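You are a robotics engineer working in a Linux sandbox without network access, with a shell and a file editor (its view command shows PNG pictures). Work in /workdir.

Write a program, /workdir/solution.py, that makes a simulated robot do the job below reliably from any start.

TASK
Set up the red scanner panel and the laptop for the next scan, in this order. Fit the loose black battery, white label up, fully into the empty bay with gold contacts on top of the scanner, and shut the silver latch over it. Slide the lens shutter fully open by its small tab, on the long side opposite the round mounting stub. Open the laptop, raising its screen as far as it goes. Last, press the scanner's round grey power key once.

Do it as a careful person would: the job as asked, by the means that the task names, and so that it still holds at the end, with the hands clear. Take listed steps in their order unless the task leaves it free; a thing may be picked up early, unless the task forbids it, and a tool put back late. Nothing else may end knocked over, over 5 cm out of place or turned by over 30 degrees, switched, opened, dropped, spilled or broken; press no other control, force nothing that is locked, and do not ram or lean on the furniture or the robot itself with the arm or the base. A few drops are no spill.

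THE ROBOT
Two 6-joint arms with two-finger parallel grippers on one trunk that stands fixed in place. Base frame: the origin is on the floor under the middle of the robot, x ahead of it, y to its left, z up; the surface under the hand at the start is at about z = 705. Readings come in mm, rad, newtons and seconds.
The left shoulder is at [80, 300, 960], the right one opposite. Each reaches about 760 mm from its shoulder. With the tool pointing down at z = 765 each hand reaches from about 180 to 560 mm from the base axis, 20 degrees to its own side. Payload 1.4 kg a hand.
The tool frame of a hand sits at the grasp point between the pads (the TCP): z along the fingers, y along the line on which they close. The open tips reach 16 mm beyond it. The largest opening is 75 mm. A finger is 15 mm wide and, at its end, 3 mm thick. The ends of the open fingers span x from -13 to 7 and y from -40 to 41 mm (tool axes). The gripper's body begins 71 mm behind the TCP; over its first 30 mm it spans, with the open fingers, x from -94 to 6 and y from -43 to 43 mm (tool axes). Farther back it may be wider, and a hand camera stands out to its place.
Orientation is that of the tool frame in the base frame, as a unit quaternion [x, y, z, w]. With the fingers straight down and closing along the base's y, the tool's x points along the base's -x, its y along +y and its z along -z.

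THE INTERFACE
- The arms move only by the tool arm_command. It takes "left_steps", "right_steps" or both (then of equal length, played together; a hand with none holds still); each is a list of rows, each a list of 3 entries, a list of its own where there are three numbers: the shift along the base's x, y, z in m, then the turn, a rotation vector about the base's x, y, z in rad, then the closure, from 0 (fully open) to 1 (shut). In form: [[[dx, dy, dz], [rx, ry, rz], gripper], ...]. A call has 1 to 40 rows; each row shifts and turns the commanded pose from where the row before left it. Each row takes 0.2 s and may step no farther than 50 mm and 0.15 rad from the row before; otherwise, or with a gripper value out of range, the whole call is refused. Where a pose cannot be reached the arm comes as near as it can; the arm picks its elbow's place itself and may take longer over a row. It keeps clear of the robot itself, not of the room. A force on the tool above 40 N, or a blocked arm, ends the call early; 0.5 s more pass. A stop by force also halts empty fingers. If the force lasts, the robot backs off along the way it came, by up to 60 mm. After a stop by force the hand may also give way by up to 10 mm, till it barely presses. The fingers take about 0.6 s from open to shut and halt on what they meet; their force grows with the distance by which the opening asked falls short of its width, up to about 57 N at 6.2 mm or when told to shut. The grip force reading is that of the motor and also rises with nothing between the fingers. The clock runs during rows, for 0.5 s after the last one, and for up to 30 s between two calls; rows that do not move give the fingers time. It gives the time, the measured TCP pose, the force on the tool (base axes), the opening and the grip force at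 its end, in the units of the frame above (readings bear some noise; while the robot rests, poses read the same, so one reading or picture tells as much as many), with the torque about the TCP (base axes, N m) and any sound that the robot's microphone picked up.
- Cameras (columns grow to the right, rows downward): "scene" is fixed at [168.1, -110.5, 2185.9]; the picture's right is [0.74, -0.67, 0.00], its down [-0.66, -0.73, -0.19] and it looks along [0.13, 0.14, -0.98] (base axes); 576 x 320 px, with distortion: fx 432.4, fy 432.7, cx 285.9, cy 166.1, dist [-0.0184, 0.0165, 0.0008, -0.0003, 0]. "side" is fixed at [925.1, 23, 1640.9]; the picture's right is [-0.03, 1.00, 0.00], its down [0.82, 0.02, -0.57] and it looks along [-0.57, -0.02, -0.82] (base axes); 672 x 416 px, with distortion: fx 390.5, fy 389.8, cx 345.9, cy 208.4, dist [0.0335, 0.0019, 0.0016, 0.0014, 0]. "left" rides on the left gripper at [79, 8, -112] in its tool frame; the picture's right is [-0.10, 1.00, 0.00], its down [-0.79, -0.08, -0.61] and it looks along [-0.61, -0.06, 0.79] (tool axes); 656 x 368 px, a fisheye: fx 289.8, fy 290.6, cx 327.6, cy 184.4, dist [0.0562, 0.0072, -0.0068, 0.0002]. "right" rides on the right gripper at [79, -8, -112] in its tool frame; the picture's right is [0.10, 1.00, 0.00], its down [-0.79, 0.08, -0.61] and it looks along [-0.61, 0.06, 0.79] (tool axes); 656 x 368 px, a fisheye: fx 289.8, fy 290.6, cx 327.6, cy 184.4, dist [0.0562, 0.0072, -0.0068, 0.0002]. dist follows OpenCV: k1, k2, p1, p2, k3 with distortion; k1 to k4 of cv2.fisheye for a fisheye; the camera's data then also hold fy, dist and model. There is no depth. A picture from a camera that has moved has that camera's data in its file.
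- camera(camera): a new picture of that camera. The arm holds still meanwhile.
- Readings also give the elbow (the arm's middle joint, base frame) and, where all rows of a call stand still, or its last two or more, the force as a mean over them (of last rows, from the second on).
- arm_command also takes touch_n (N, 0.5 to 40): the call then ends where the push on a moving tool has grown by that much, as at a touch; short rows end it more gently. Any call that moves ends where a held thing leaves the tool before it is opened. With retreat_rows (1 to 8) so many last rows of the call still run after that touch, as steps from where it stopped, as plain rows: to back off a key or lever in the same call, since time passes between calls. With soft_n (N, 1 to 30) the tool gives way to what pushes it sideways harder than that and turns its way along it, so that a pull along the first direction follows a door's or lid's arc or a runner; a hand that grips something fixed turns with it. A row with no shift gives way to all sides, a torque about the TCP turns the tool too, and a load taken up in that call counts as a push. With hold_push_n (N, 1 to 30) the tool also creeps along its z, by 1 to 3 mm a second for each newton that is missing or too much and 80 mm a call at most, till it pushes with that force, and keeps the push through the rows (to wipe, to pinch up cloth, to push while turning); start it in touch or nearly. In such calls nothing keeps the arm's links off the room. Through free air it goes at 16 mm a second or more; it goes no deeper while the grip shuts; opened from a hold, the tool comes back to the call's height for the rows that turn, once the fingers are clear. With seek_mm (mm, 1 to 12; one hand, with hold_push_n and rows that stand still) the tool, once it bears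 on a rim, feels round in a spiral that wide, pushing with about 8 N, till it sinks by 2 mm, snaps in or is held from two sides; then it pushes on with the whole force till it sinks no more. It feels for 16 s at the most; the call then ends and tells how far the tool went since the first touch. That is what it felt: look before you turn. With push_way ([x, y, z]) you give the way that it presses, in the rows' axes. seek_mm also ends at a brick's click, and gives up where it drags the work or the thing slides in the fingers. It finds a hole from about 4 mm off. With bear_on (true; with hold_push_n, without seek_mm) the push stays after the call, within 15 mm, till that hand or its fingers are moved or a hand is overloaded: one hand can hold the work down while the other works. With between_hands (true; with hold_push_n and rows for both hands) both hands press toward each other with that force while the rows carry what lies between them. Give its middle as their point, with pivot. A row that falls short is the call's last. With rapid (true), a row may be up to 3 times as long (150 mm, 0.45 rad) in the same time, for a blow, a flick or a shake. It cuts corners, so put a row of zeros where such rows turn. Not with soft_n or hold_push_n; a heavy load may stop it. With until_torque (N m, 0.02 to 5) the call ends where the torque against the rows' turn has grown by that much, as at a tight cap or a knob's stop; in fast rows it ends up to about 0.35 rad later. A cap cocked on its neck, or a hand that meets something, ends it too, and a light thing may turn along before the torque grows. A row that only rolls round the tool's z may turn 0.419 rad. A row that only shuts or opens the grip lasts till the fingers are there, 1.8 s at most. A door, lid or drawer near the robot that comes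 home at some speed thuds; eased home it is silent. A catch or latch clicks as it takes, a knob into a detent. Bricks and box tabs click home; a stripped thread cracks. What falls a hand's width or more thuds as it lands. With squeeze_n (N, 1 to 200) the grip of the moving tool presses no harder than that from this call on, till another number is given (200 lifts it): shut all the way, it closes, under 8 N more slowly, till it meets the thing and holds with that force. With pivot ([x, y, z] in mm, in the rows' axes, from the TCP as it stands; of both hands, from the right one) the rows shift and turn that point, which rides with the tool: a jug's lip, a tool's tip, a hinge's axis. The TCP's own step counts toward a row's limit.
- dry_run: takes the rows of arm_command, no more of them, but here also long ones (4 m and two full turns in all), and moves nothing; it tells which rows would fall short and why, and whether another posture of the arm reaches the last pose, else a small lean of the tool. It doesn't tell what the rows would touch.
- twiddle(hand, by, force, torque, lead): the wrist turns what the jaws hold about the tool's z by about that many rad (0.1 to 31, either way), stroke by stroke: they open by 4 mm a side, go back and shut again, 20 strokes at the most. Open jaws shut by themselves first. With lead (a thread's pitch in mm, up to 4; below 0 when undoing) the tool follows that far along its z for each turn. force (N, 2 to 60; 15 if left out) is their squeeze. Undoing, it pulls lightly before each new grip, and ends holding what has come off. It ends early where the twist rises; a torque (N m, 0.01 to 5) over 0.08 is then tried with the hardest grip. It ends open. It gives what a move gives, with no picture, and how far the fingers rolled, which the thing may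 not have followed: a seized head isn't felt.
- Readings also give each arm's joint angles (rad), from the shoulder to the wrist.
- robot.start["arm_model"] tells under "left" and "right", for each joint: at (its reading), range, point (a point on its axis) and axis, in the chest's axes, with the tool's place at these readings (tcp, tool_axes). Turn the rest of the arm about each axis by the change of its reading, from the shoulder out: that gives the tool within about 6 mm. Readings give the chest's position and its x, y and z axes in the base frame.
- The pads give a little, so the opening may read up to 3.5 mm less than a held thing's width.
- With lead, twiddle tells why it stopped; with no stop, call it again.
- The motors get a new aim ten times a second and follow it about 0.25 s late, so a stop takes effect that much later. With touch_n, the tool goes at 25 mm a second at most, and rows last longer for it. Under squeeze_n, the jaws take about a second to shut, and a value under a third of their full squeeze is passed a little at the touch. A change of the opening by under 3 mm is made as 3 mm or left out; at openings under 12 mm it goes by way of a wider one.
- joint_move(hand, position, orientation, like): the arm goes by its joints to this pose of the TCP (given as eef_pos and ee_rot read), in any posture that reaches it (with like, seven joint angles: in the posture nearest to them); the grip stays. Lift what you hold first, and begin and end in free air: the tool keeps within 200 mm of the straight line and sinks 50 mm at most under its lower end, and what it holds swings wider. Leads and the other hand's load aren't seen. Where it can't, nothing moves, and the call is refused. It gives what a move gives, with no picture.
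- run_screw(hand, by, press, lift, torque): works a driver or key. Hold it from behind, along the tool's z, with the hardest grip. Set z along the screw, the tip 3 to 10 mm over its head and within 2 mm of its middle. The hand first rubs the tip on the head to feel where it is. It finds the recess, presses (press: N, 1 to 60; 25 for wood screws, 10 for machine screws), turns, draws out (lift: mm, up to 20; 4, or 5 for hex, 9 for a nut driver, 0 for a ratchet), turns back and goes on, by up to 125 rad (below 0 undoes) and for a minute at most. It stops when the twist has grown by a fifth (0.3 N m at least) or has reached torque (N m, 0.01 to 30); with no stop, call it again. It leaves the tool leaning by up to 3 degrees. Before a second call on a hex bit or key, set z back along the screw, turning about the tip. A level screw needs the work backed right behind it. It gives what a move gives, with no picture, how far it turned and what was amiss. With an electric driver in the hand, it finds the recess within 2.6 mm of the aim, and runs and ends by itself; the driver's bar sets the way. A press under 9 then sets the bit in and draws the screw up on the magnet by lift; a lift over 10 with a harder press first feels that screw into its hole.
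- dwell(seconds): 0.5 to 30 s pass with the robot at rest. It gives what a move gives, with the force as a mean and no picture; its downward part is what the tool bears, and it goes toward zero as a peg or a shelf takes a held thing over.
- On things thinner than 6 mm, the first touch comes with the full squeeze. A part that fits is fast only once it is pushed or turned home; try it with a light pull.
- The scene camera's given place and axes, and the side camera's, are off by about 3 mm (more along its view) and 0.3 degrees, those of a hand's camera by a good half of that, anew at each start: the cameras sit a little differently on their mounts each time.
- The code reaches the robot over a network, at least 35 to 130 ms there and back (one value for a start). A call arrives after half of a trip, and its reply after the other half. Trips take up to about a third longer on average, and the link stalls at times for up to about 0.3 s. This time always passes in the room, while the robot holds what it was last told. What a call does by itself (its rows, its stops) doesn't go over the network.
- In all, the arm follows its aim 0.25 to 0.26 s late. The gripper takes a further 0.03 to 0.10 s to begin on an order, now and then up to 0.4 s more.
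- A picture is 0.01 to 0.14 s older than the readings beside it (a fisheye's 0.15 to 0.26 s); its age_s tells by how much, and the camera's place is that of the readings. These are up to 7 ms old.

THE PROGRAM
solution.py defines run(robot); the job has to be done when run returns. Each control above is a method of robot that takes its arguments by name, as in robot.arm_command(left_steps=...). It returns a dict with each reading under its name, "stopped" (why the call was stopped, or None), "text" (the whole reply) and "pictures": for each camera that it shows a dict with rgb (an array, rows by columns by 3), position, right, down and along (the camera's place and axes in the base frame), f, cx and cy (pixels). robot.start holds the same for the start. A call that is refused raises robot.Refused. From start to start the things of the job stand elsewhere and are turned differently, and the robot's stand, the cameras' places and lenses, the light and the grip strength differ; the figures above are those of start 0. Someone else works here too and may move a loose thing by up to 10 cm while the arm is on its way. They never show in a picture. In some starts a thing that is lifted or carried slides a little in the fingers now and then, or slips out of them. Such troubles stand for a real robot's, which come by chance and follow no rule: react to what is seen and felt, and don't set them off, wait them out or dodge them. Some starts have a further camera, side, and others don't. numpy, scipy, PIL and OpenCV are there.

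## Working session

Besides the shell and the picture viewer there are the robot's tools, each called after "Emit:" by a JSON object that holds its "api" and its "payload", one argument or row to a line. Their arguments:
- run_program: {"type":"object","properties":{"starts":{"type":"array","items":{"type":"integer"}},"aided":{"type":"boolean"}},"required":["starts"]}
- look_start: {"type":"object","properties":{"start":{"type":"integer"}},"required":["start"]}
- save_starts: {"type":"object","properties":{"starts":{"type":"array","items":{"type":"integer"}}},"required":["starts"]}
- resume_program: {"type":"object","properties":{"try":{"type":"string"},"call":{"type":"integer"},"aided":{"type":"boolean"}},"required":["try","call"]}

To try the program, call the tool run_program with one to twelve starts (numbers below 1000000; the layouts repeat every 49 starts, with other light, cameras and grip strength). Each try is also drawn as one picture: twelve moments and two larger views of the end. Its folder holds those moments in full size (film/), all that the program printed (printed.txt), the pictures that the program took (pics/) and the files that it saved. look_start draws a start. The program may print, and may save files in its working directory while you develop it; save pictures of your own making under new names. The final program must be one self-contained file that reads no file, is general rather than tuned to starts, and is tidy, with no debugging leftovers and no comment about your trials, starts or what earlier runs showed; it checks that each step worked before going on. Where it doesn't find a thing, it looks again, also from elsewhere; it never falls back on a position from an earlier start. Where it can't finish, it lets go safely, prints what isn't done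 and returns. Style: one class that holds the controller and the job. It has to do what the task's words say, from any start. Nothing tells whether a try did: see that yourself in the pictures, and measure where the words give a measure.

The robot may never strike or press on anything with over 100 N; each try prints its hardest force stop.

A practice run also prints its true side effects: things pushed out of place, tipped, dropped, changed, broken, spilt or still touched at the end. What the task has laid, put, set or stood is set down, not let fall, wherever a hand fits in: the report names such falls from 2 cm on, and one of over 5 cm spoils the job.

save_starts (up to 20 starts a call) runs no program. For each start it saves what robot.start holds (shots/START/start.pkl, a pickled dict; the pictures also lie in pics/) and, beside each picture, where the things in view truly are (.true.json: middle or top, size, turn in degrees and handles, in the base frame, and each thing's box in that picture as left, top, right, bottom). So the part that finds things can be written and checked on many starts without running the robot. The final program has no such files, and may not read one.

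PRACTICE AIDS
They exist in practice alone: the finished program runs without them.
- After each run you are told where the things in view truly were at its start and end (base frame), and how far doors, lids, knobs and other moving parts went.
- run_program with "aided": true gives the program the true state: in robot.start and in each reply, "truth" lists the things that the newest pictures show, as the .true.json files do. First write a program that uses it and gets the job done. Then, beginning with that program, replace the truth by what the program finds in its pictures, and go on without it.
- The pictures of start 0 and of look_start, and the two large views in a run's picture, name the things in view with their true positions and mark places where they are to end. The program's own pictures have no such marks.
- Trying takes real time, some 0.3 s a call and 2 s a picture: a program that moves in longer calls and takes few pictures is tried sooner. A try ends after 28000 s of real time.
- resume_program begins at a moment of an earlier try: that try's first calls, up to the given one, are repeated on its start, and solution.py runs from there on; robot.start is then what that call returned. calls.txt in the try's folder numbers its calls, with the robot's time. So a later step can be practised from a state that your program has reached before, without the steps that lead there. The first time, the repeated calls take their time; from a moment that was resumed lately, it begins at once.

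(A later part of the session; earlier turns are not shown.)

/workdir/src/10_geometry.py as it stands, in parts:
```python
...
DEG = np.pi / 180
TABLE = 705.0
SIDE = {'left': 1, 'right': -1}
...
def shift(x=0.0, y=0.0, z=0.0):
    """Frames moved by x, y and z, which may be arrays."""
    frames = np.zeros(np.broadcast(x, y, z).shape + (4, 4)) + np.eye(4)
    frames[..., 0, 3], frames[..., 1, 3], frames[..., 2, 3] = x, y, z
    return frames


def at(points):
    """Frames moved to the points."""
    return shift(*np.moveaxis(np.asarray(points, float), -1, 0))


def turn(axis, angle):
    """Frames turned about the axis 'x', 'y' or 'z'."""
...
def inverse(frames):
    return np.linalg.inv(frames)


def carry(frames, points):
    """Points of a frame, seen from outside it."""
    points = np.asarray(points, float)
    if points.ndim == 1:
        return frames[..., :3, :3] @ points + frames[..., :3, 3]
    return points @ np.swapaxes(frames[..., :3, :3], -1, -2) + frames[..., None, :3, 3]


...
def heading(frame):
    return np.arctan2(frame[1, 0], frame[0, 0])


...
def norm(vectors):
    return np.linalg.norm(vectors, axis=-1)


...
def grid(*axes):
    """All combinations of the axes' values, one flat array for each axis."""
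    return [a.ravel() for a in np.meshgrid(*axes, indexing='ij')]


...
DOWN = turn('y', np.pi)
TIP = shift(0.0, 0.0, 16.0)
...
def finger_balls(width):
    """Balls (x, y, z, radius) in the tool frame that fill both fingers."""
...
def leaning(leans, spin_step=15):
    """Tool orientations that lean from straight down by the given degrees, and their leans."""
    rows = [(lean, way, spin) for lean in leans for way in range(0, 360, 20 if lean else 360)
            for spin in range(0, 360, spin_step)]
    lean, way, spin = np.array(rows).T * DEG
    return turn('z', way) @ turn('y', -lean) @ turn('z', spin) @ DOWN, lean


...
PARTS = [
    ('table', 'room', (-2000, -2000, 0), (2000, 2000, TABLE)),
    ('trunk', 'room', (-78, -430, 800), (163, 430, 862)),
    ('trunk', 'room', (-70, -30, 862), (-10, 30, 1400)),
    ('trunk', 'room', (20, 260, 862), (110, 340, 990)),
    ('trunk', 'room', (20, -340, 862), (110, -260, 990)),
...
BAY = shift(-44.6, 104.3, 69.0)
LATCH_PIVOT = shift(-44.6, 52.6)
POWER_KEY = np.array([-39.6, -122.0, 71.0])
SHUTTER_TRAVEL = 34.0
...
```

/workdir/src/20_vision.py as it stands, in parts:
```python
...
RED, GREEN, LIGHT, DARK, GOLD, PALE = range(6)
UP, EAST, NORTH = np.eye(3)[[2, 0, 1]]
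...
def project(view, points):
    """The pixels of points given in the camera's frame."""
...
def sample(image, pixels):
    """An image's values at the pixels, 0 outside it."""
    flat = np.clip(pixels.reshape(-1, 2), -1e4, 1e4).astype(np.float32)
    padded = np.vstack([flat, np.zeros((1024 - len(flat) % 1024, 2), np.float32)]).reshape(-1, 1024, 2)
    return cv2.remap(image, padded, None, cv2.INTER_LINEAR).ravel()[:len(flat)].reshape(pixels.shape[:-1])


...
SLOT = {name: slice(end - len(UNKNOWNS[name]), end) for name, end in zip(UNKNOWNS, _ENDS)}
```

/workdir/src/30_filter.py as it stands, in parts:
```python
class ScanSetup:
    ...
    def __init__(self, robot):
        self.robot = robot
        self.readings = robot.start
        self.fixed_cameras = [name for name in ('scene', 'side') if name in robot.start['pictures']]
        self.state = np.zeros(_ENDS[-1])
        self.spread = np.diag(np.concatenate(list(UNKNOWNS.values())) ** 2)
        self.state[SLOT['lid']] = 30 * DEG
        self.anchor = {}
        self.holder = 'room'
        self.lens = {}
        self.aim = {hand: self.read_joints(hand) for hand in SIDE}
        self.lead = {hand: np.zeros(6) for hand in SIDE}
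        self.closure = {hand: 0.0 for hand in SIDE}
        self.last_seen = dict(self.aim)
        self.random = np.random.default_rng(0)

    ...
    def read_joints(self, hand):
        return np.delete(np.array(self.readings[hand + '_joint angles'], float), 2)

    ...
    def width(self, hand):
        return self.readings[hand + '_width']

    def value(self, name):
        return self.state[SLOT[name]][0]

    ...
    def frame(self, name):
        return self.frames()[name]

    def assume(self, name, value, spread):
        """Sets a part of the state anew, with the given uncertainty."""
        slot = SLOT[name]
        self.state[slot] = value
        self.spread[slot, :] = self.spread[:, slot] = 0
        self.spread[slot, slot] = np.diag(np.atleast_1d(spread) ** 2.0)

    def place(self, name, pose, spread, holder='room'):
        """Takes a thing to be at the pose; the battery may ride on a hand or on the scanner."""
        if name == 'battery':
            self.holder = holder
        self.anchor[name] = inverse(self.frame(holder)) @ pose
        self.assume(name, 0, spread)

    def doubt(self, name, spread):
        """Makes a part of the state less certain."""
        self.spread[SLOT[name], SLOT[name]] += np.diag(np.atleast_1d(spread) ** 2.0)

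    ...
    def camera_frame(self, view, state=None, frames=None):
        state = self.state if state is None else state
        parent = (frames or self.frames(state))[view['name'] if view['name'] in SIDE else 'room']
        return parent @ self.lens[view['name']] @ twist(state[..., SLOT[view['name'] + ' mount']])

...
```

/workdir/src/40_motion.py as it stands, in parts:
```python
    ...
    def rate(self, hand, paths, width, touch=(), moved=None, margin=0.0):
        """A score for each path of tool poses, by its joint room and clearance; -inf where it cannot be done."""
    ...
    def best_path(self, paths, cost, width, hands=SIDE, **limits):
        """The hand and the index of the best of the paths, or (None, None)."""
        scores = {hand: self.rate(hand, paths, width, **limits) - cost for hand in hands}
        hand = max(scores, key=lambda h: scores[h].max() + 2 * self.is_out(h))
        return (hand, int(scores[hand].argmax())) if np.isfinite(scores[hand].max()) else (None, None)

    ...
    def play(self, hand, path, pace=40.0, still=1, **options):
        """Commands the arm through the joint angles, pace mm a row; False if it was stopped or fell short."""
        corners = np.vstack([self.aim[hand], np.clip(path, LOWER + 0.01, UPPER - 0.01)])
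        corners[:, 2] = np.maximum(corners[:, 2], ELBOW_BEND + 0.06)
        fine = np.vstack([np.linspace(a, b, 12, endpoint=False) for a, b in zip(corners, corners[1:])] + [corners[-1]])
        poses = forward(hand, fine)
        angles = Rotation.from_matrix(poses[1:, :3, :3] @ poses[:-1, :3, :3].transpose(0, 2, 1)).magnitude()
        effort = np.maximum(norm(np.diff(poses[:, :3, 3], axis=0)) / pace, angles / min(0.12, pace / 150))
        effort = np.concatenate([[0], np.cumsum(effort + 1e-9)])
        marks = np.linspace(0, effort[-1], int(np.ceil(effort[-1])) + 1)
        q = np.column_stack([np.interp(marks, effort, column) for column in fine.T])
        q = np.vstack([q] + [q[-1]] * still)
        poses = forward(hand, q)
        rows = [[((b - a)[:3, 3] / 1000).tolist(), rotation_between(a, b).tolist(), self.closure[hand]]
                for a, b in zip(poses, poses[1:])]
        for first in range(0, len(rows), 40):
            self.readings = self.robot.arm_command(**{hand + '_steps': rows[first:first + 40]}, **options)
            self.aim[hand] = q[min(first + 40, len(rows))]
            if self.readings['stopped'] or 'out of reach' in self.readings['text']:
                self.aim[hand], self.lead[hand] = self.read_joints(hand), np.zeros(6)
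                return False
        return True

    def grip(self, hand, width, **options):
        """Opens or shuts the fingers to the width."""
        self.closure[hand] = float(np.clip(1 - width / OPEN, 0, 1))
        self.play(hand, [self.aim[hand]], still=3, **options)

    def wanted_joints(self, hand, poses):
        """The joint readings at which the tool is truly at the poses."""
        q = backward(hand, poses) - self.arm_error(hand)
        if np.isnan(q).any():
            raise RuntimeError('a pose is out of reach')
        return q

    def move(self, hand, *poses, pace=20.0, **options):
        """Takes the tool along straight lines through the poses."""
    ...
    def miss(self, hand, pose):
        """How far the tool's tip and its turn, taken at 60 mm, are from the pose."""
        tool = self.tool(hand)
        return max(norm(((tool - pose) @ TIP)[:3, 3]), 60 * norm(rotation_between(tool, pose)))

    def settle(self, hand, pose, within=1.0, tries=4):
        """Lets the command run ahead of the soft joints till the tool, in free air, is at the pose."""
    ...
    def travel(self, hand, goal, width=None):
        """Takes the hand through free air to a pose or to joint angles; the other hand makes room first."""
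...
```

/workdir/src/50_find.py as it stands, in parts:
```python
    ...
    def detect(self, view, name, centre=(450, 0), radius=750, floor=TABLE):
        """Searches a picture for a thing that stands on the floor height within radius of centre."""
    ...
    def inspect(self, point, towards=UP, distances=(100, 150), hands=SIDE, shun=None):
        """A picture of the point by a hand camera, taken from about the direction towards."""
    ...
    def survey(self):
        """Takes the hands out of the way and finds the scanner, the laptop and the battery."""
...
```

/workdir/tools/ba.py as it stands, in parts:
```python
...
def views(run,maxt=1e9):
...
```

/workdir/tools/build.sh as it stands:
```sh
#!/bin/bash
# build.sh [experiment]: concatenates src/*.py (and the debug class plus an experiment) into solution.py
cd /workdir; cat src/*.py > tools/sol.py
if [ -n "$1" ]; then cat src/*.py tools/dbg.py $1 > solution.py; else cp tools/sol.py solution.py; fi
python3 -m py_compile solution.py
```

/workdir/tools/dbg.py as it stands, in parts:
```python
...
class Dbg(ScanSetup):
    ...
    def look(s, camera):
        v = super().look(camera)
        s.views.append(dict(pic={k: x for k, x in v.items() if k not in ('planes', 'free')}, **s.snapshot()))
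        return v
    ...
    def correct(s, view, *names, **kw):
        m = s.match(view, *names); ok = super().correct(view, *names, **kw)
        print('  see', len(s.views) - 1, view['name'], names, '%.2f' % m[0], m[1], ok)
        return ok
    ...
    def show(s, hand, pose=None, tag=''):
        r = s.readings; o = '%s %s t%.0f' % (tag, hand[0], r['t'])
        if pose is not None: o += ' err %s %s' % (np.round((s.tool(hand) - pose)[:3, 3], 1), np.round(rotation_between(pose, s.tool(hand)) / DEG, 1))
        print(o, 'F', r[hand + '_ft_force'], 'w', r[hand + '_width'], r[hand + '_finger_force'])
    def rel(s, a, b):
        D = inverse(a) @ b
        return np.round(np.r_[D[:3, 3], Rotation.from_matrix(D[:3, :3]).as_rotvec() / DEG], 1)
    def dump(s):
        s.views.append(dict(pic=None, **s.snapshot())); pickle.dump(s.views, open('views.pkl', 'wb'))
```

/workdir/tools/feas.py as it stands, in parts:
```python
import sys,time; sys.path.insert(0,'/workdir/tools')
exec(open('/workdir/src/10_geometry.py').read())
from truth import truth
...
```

View /workdir/v/a.png

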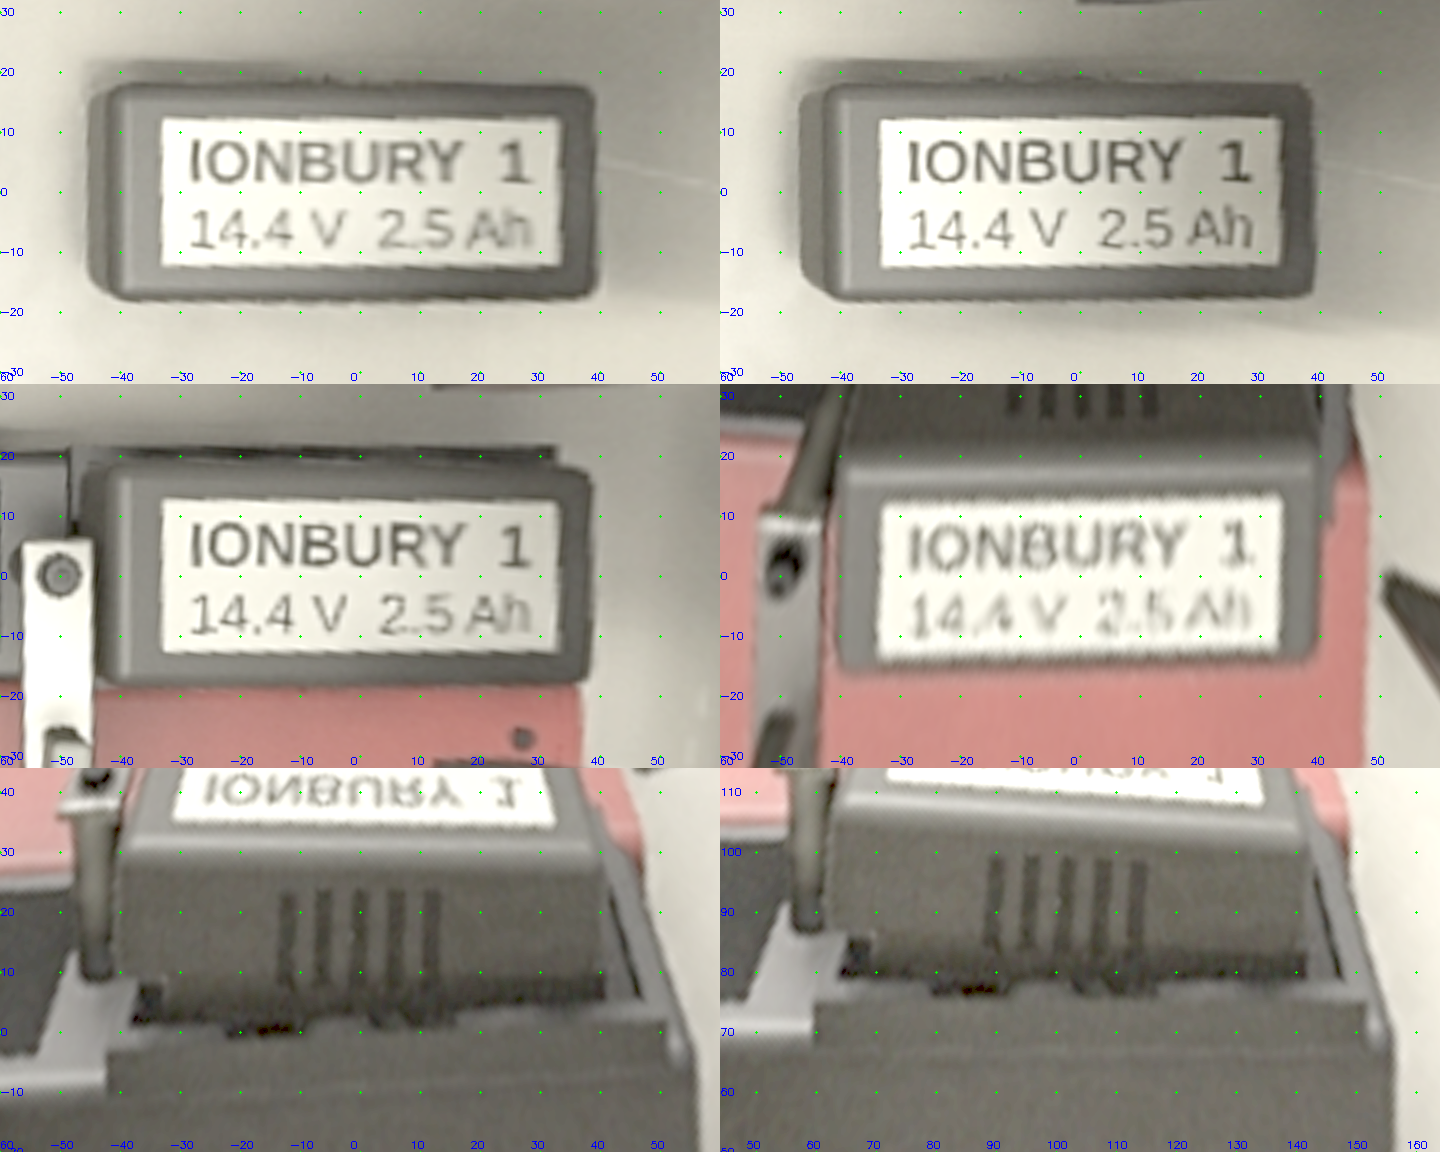

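```bash
cd /workdir
python3 - <<'E'
p='/workdir/src/40_motion.py'; s=open(p).read()
s=s.replace("""            if self.readings['stopped'] or 'out of reach' in self.readings['text']:
                self.aim[hand], self.lead[hand] = self.read_joints(hand), np.zeros(6)
                return False
        return True
""","""            short = self.readings['stopped'] or 'out of reach' in self.readings['text']
            if short:
                self.aim[hand], self.lead[hand] = self.read_joints(hand), np.zeros(6)
            if self.holder == hand and self.width(hand) < 25:
                self.place('battery', self.frame('battery'), [30] * 3 + [0.5] * 3)
                self.battery_known = False
                raise RuntimeError('the battery slipped out of the fingers')
            if short:
                return False
        return True
""")
open(p,'w').write(s)
p='/workdir/src/30_filter.py'; s=open(p).read()
s=s.replace("        self.lens = {}\n","        self.battery_known = False\n        self.calibrated = set()\n        self.lens = {}\n")
open(p,'w').write(s)
p='/workdir/src/10_geometry.py'; s=open(p).read()
s+='''RED_TOP = 71.0


def battery_grasps():
    """Tool poses in the battery's frame, with the fingertips clear of the bay's rim, and how awkward each is."""
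    side, pitch, along = grid((-1, 1), np.arange(-30, 61, 10) * DEG, (-20, -10, 0, 10, 20))
    height = 12 + 16 * np.cos(pitch) + np.where(pitch > 0, 6.5, -5) * np.sin(pitch)
    cost = 8 * np.abs(pitch + 10 * DEG) + 25 * np.maximum(pitch - 25 * DEG, 0) + 0.25 * np.abs(along)
    return shift(0, along, height) @ turn('z', side * np.pi / 2) @ turn('y', -pitch) @ DOWN, cost


GRASPS, GRASP_COST = battery_grasps()
'''
open(p,'w').write(s)
E
cat >> src/50_find.py <<'E'

    def calibrate(self, hand):
        """Learns an arm's errors from a picture of the scanner before that arm first goes near anything."""
        eye = None
        for _ in range(3):
            if hand in self.calibrated:
                return
            view = self.inspect(carry(self.frame('scanner'), [20, 0, 75]), distances=(130, 170), hands=[hand], shun=eye)
            eye = self.camera_frame(view)[:3, 3]
            if self.see_scanner(view, least=45):
                self.calibrated.add(hand)
        if hand not in self.calibrated:
            raise RuntimeError('the scanner is not where it was seen')

    def see_scanner(self, view, least=25):
        """Corrects the scanner's place by a picture; searches for it if it has been moved."""
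        return (self.correct(view, 'scanner', least=least)
                or self.detect(view, 'scanner', self.frame('scanner')[:2, 3], 160))
E
cat > src/60_battery.py <<'E'

    # ------------------------------------------------------------------------ battery

    def see_battery(self, view, radius=140):
        """Finds the battery, label up, near its last known place, and reads which way round it lies."""
        last = self.frame('battery')
        floors = (TABLE + RED_TOP, TABLE) if last[2, 3] > TABLE + 40 else (TABLE,)
        if not any(self.detect(view, 'battery', last[:2, 3], radius, floor) for floor in floors):
            return False
        pose, to_camera = self.frame('battery'), inverse(self.camera_frame(view))
        lines = [project(view, carry(to_camera @ pose, np.column_stack(grid(xs, np.linspace(-28, 28, 57), [30]))))
                 for xs in (np.linspace(-9, -2, 8), np.linspace(2, 9, 8))]
        upper, lower = (sample(view['planes'][LIGHT], pixels).mean() for pixels in lines)
        if upper > lower:
            self.anchor['battery'] = self.anchor['battery'] @ turn('z', np.pi)
            signs = np.ones(len(self.state))
            signs[SLOT['battery']] = -1, -1, 1, -1, -1, 1
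            self.state, self.spread = self.state * signs, self.spread * np.outer(signs, signs)
        self.battery_known = True
        return True

    def find_battery(self):
        view = self.inspect(carry(self.frame('battery'), [0, 0, 32]), distances=(90, 130))
        self.correct(view, 'scanner')
        if not self.see_battery(view):
            raise RuntimeError('the battery is not to be seen')

    def plan_carry(self):
        """The hand, the grasp and the goal of the next carry: the bay, or a stop for a better grasp."""
        here, scanner = self.frame('battery'), self.frame('scanner')
        places = np.array([here, scanner @ BAY])
        scores = self.grasp_scores(places)
        direct = scores.min(0) - GRASP_COST
        if direct.max() < 6:
            x, y, yaw = grid((45, 75), (-90, -30, 105), np.arange(0, 360, 45) * DEG)
            stops = np.concatenate([scanner @ shift(x, y, RED_TOP) @ turn('z', yaw),
                                    here @ turn('z', np.arange(45, 360, 45) * DEG)])
            stops = stops[self.has_room(stops)]
            places, scores = np.concatenate([places, stops]), np.concatenate([scores, self.grasp_scores(stops)])
        carries = np.minimum(scores[:, None], scores) - GRASP_COST
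        ease = carries.max((2, 3))
        worth = ease[:, 1].copy()
        for _ in range(2):
            worth = np.maximum(worth, np.minimum(ease + 8, worth).max(1) - 7)
        choices = np.minimum(ease[0] + 8, worth) - 7
        choices[:2] = -np.inf, ease[0, 1]
        goal = int(choices.argmax())
        if not np.isfinite(choices[goal]):
            return None
        hand, grasp = np.unravel_index(carries[0, goal].argmax(), carries.shape[2:])
        return list(SIDE)[hand], GRASPS[grasp], None if goal == 1 else places[goal]

    def grasp_scores(self, places):
        """The scores of all grasps of the battery, by place, hand and grasp."""
        lifts = shift(z=np.array([0, 50.0]))
        return np.array([[self.rate(hand, lifts @ (pose @ GRASPS)[:, None], 52, ('battery', 'rim', 'strip', 'scanner')
                                    if pose[2, 3] > TABLE + 40 else ('battery',), {'battery': pose}, 1.0)
                          for hand in SIDE] for pose in places])

    def has_room(self, places):
        """Whether the battery would stand clear of all else at each of the places."""
        points = carry(places, np.column_stack(grid((-19, 19), np.linspace(-42, 42, 7), [28])))
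        frames, clear = self.frames(), np.ones(len(places), bool)
        for part, name, low, high in PARTS:
            if name in frames and name != 'battery':
                local = carry(inverse(frames[name]), points)
                clear &= norm(np.maximum(np.maximum(low - local, local - high), 0)).min(-1) > 14
        return clear

    def pick(self, hand, grasp):
        """Takes the battery with the grasp; False if it is no longer where the plan took it to be."""
        self.calibrate(hand)
        planned = self.frame('battery')
        self.travel(hand, shift(z=60) @ planned @ grasp, 58)
        for height in (24, 0):
            view = self.look(hand)
            self.correct(view, 'scanner')
            if not self.see_battery(view):
                self.battery_known = False
            change = inverse(planned) @ self.frame('battery')
            if not self.battery_known or norm(change[:2, 3]) > 15 or abs(heading(change)) > 10 * DEG:
                self.move(hand, shift(z=height + 15) @ self.tool(hand))
                return False
            pose = shift(z=height) @ self.frame('battery') @ grasp
            self.move(hand, pose)
            self.settle(hand, pose, 1.5, 3)
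        self.grip(hand, 0)
        if not 33 < self.width(hand) < 42:
            self.battery_known = False
            raise RuntimeError('the fingers missed the battery')
        held = inverse(self.tool(hand) @ inverse(grasp)) @ self.frame('battery')
        self.place('battery', self.tool(hand) @ inverse(grasp) @ shift(0, *held[1:3, 3]), [1, 2, 2, 0.03, 0.01, 0.01], hand)
        self.move(hand, shift(z=35) @ pose)
        self.see_held(hand)
        return True

    def see_held(self, hand):
        """Measures how the battery sits in the fingers, where it may have slid, and where the scanner is."""
        view = self.look(hand)
        self.doubt('battery', [0.1, 0.4, 0.4, 0.008, 0.002, 0.002])
        if not self.correct(view, 'battery', share=0.8):
            self.doubt('battery', [0.3, 5, 5, 0.15, 0.01, 0.01])
            self.correct(view, 'battery', share=0.7)
        self.correct(view, 'scanner')

    def holding_at(self, hand, pose):
        """The tool pose that puts the held battery at the pose."""
        return pose @ inverse(self.frame('battery')) @ self.tool(hand)

    def let_go(self, hand):
        """Opens the fingers round the battery, which stands on something, and draws them out."""
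        self.holder, pose = 'room', self.frame('battery')
        self.place('battery', pose, [2, 2, 2, 0.04, 0.04, 0.04])
        self.lead[hand] = np.zeros(6)
        self.play(hand, [self.read_joints(hand)], 10)
        self.grip(hand, 54)
        self.move(hand, shift(z=45) @ self.tool(hand))

    def set_down(self, hand, pose):
        """Sets the held battery down at the pose."""
        offset = inverse(self.frame('scanner')) @ pose
        self.travel(hand, self.holding_at(hand, shift(z=35) @ pose))
        self.see_held(hand)
        pose = self.frame('scanner') @ offset if pose[2, 3] > TABLE + 40 else pose
        self.settle(hand, self.holding_at(hand, shift(z=35) @ pose), 2, 1)
        self.move(hand, self.holding_at(hand, shift(z=-12) @ pose), pace=8)
        self.let_go(hand)

    def insert(self, hand):
        """Lowers the battery's notched end into the bay, slides it to the ledge, and presses the other end down."""
        def tool(x, y, z, tilt=0.0):
            nose = shift(x, y - 32, z) @ turn('x', tilt * DEG) @ shift(y=32)
            return self.holding_at(hand, self.frame('scanner') @ BAY @ nose)

        self.travel(hand, tool(0, 14, 55))
        self.see_held(hand)
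        for height in (24, 12):
            self.move(hand, tool(0, 6, height, 6), pace=12)
            self.settle(hand, tool(0, 6, height, 6), 1.5, 2)
            self.see_held(hand)
        self.move(hand, tool(0, 6, -8, 6), pace=5)
        self.note('landed')
        self.move(hand, *[tool(x, 6, -8, 6) for x in (6, -6, 9, -9, 0)], pace=6)
        self.note('nose')
        self.move(hand, tool(0, -10, -8, 5), tool(0, -10, -10, -1), pace=4)
        self.note('slid')
        self.move(hand, *[tool(x, -8, -12, -1) for x in (7, -7, 10, -10)], tool(0, 0, -12), pace=6)
        self.note('tail')
        self.move(hand, tool(0, 0, -40), pace=6, still=2)
        self.note('pressed')
        self.move(hand, tool(0, 0, -5), pace=12)
        self.let_go(hand)

    def battery_seated(self):
        """Whether a picture from the side shows the battery level and fully down in the bay."""
        scanner = self.frame('scanner')
        side = -1 if carry(inverse(scanner), [250, 0, 0])[0] < -45 else 1
        view = self.inspect(carry(scanner @ BAY, [0, 0, 33]), scanner[:3, :3] @ [side, 0, 1], (70, 110))
        self.correct(view, 'scanner', 'battery')
        seat = inverse(self.frame('scanner') @ BAY) @ self.frame('battery')
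        self.note('seat', False)
        return norm(seat[:3, 3]) < 3 and seat[2, 2] > np.cos(2.5 * DEG)

    def fit_battery(self):
        for _ in range(8):
            if not self.battery_known:
                self.find_battery()
            hand, grasp, goal = self.plan_carry()
            if self.pick(hand, grasp):
                if goal is None:
                    self.insert(hand)
                    return self.battery_seated()
                self.set_down(hand, goal)
        return False
E
cat > src/70_controls.py <<'E'

    # --------------------------------------------------------- latch, shutter and key

    def plan_push(self, frame, points, ways, touch, run_up, hands=SIDE):
        """The hand and its poses, in the frame's axes, that push with shut fingertips along the points.

        The first pose hovers over the start, the second stands run_up short of the first point.
        """
        turns, lean = leaning((0, 8, 16, 30, 45, 60))
        turns = turn('z', -heading(frame)) @ turns
        balls = finger_balls(0)
        balls = balls[balls[:, 2] > 1]
        points, ways = np.array(points, float), np.array(ways, float)
        ahead = (carry(turns, balls[:, :3] - TIP[:3, 3]) @ ways.T + balls[:, 3:]).max(1)
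        lowest = (carry(turns, balls[:, :3] - TIP[:3, 3])[..., 2] - balls[:, 3]).min(1)
        tips = points - ahead[..., None] * ways - lowest[:, None, None] * UP
        start = tips[:, :1] - run_up * ways[0]
        paths = at(np.concatenate([start + 45 * UP, start, tips], 1)) @ turns[:, None] @ inverse(TIP)
        hand, index = self.best_path(frame @ paths, 12 * lean + 0.25 * ahead.max(1), 0, hands, touch=touch)
        return (hand, paths[index]) if hand else (None, None)

    def follow(self, hand, poses, pace=6.0, limit=0.12):
        """Takes the tool through the poses against a load, commanding further ahead as it falls behind."""
        for pose in [*poses, poses[-1], poses[-1]]:
            if self.miss(hand, pose) > 2:
                self.move(hand, pose, pace=pace)
                lag = self.wanted_joints(hand, pose) - self.read_joints(hand)
                self.lead[hand] = np.clip(self.lead[hand] + 0.8 * lag, -limit, limit)
                self.note('follow', False, hand, pose)

    def push_on_scanner(self, hand, path, end):
        """Comes down beside a part of the scanner, pushes it along the path, and draws back."""
        self.calibrate(hand)
        self.travel(hand, self.frame('scanner') @ path[0], 0)
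        for height in (20, 0):
            self.see_scanner(self.look(hand))
            pose = self.frame('scanner') @ shift(z=height) @ path[1]
            self.move(hand, pose, pace=12)
            self.settle(hand, pose, 2, 2)
        self.follow(hand, self.frame('scanner') @ path[2:])
        self.lead[hand] = np.zeros(6)
        last = self.frame('scanner') @ at(-6 * np.asarray(end)) @ path[-1]
        self.move(hand, last, shift(z=45) @ last, pace=12)

    def shut_latch(self):
        angles = np.linspace(self.value('latch'), np.pi / 2 + 3 * DEG, 5)
        bars = LATCH_PIVOT @ turn('z', angles)
        ways = bars[:, :3, 1]
        hand, path = self.plan_push(self.frame('scanner'), carry(bars, [42, -3, 106]), ways, ('bar', 'fin', 'battery'), 14)
        self.push_on_scanner(hand, path, ways[-1])
        self.assume('latch', np.pi / 2, 0.05)
        self.look(hand)

    def open_shutter(self):
        slides = np.linspace(self.value('shutter'), SHUTTER_TRAVEL + 2, 3)
        hand, path = self.plan_push(self.frame('scanner'), [[134, 7 + y, 36] for y in slides], [NORTH] * 3, ('tab',), 14)
        self.push_on_scanner(hand, path, NORTH)
        self.assume('shutter', SHUTTER_TRAVEL, 2)
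        self.look(hand)

    def press_power_key(self):
        turns, lean = leaning((0, 8, 16, 30, 45, 60))
        tips = carry(self.frame('scanner'), POWER_KEY + np.outer((45, 6), UP))
        hand, index = self.best_path(at(tips) @ turns[:, None] @ inverse(TIP), 15 * lean, 0, touch=('strip', 'scanner'))

        def over_key(height):
            return at(carry(self.frame('scanner'), POWER_KEY + height * UP)) @ turns[index] @ inverse(TIP)

        self.calibrate(hand)
        self.travel(hand, over_key(45), 0)
        for height in (22, 12):
            self.see_scanner(self.look(hand))
            self.move(hand, over_key(height), pace=10)
            self.settle(hand, over_key(height), 1.5, 2)
        for z in (0, -5, -10, -15, -20, -25):
            self.move(hand, over_key(z), pace=5); self.note('key', False, hand, over_key(0))
        self.move(hand, over_key(45), pace=10)
        self.look(hand)
E
cat >> tools/dbg.py <<'E'
    def note(s, tag, see=True, hand=None, pose=None):
        if hand: return s.show(hand, pose, tag)
        if see: s.see_held(s.holder); s.show(s.holder)
        print(tag, 'in bay', s.rel(s.frame('scanner') @ BAY, s.frame('battery')))
    def plan_carry(s):
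        t = time.process_time(); r = super().plan_carry()
        print('carry', r and (r[0], s.rel(DOWN, r[1]), None if r[2] is None else s.rel(s.frame('scanner'), r[2])), '%.1fs' % (time.process_time() - t)); return r
def guarded(robot, job):
    j = Dbg(robot)
    try: job(j)
    except Exception:
        import traceback, sys; traceback.print_exc(file=sys.stdout)
    j.dump(); print(('.' * 99 + '\n') * 0, end='')
E
cat > exp/e7.py <<'E'
def run(robot): guarded(robot, job)
def job(j):
    j.survey(); print('seated', j.fit_battery()); j.shut_latch(); j.open_shutter(); j.press_power_key()
    v=j.inspect(carry(j.frame('scanner'),[-40,-20,75])); j.correct(v,'scanner')
    print('\n'*2500)
E
tools/build.sh exp/e7.py
```

```text
(no output)
```

Emit:
{"api": "run_program", "payload": {
  "starts": [15]
}}

```text
start 15: the program ran to its end; ended at 134 s after 101 calls; force stops 0; side effects: none; picture: runs/011_start15/film.png
truly, at the start (base frame, mm): red scanner panel middle [286.0, -70.0, 755.0], turned -21.0 degrees; battery latch middle [294.0, -16.0, 811.0], turned to 90.0 degrees (shut 0.0, open 90.0); lens shutter middle [399.0, -127.0, 742.0], slid to 0.0 (shut 0.0, open 34.0); laptop lid middle [737.0, 140.0, 815.0], turned to 30.0 degrees (shut 0.0, open 110.0); scanner power key middle [206.0, -170.0, 775.0], slid to -0.0 (shut 0.0, open 2.0); battery pack middle [300.0, 200.0, 720.0], turned -90.0 degrees; scanner scan key middle [220.0, -132.0, 775.0], slid to -0.0 (shut 0.0, open 2.0); laptop space key middle [698.0, 196.0, 738.0], slid to -0.0 (shut 0.0, open 2.0); laptop middle [714.0, 168.0, 725.0], turned -87.0 degrees; laptop cord middle [616.0, 431.0, 540.0]
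truly, at the end (base frame, mm): red scanner panel middle [286.0, -60.0, 755.0], turned -21.0 degrees; battery latch middle [295.0, 2.0, 811.0], turned to 74.3 degrees (shut 0.0, open 90.0); lens shutter middle [410.0, -86.0, 742.0], slid to 34.0 (shut 0.0, open 34.0); laptop lid middle [737.0, 140.0, 815.0], turned to 30.0 degrees (shut 0.0, open 110.0); scanner power key middle [205.0, -160.0, 775.0], slid to -0.0 (shut 0.0, open 2.0); scanner scan key middle [219.0, -122.0, 775.0], slid to -0.0 (shut 0.0, open 2.0); battery pack middle [284.0, 54.0, 793.0], turned -21.0 degrees
truly, parts that move: battery latch turns from 0 (shut) to 90 (open) degrees: 90 at the start, 72.2 to 90 on the way, 74.3 at the end; lens shutter slides from 0 (shut) to 34 (open) mm: 0 at the start, 0 to 34 on the way, 34 at the end; laptop lid turns from 0 (shut) to 110 (open) degrees: 30 at the start, 30 to 30 on the way, 30 at the end; scanner power key slides from 0 (shut) to 2 (open) mm: -0 at the start, -0 to 1.5 on the way, -0 at the end; scanner scan key slides from 0 (shut) to 2 (open) mm: -0 at the start, -0 to -0 on the way, -0 at the end; laptop space key slides from 0 (shut) to 2 (open) mm: -0 at the start, -0 to -0 on the way, -0 at the end; laptop enter key slides from 0 (shut) to 2 (open) mm: -0 at the start, -0 to -0 on the way, -0 at the end; laptop power key slides from 0 (shut) to 2 (open) mm: -0 at the start, -0 to -0 on the way, -0 at the end
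```

```bash
cd /workdir; ls; ls runs; wc -l src/*.py tools/*.py
```

```text
__pycache__
exp
pics
runs
shots
solution.py
src
start0
tools
v
004_start10
005_start0
006_start0
007_start0
008_start14
009_start2
009_start25
010_start0
011_start15
   209 src/10_geometry.py
   187 src/20_vision.py
   242 src/30_filter.py
   172 src/40_motion.py
    84 src/50_find.py
   174 src/60_battery.py
    78 src/70_controls.py
   107 tools/ba.py
    24 tools/cal.py
    13 tools/crop.py
    47 tools/dbg.py
    47 tools/explib.py
    41 tools/feas.py
    51 tools/kin.py
    31 tools/local.py
    14 tools/mont.py
    38 tools/off.py
    15 tools/ortho.py
  1146 tools/sol.py
    10 tools/tab.py
     7 tools/truth.py
    42 tools/vis.py
     7 tools/zoom.py
  2786 total
```

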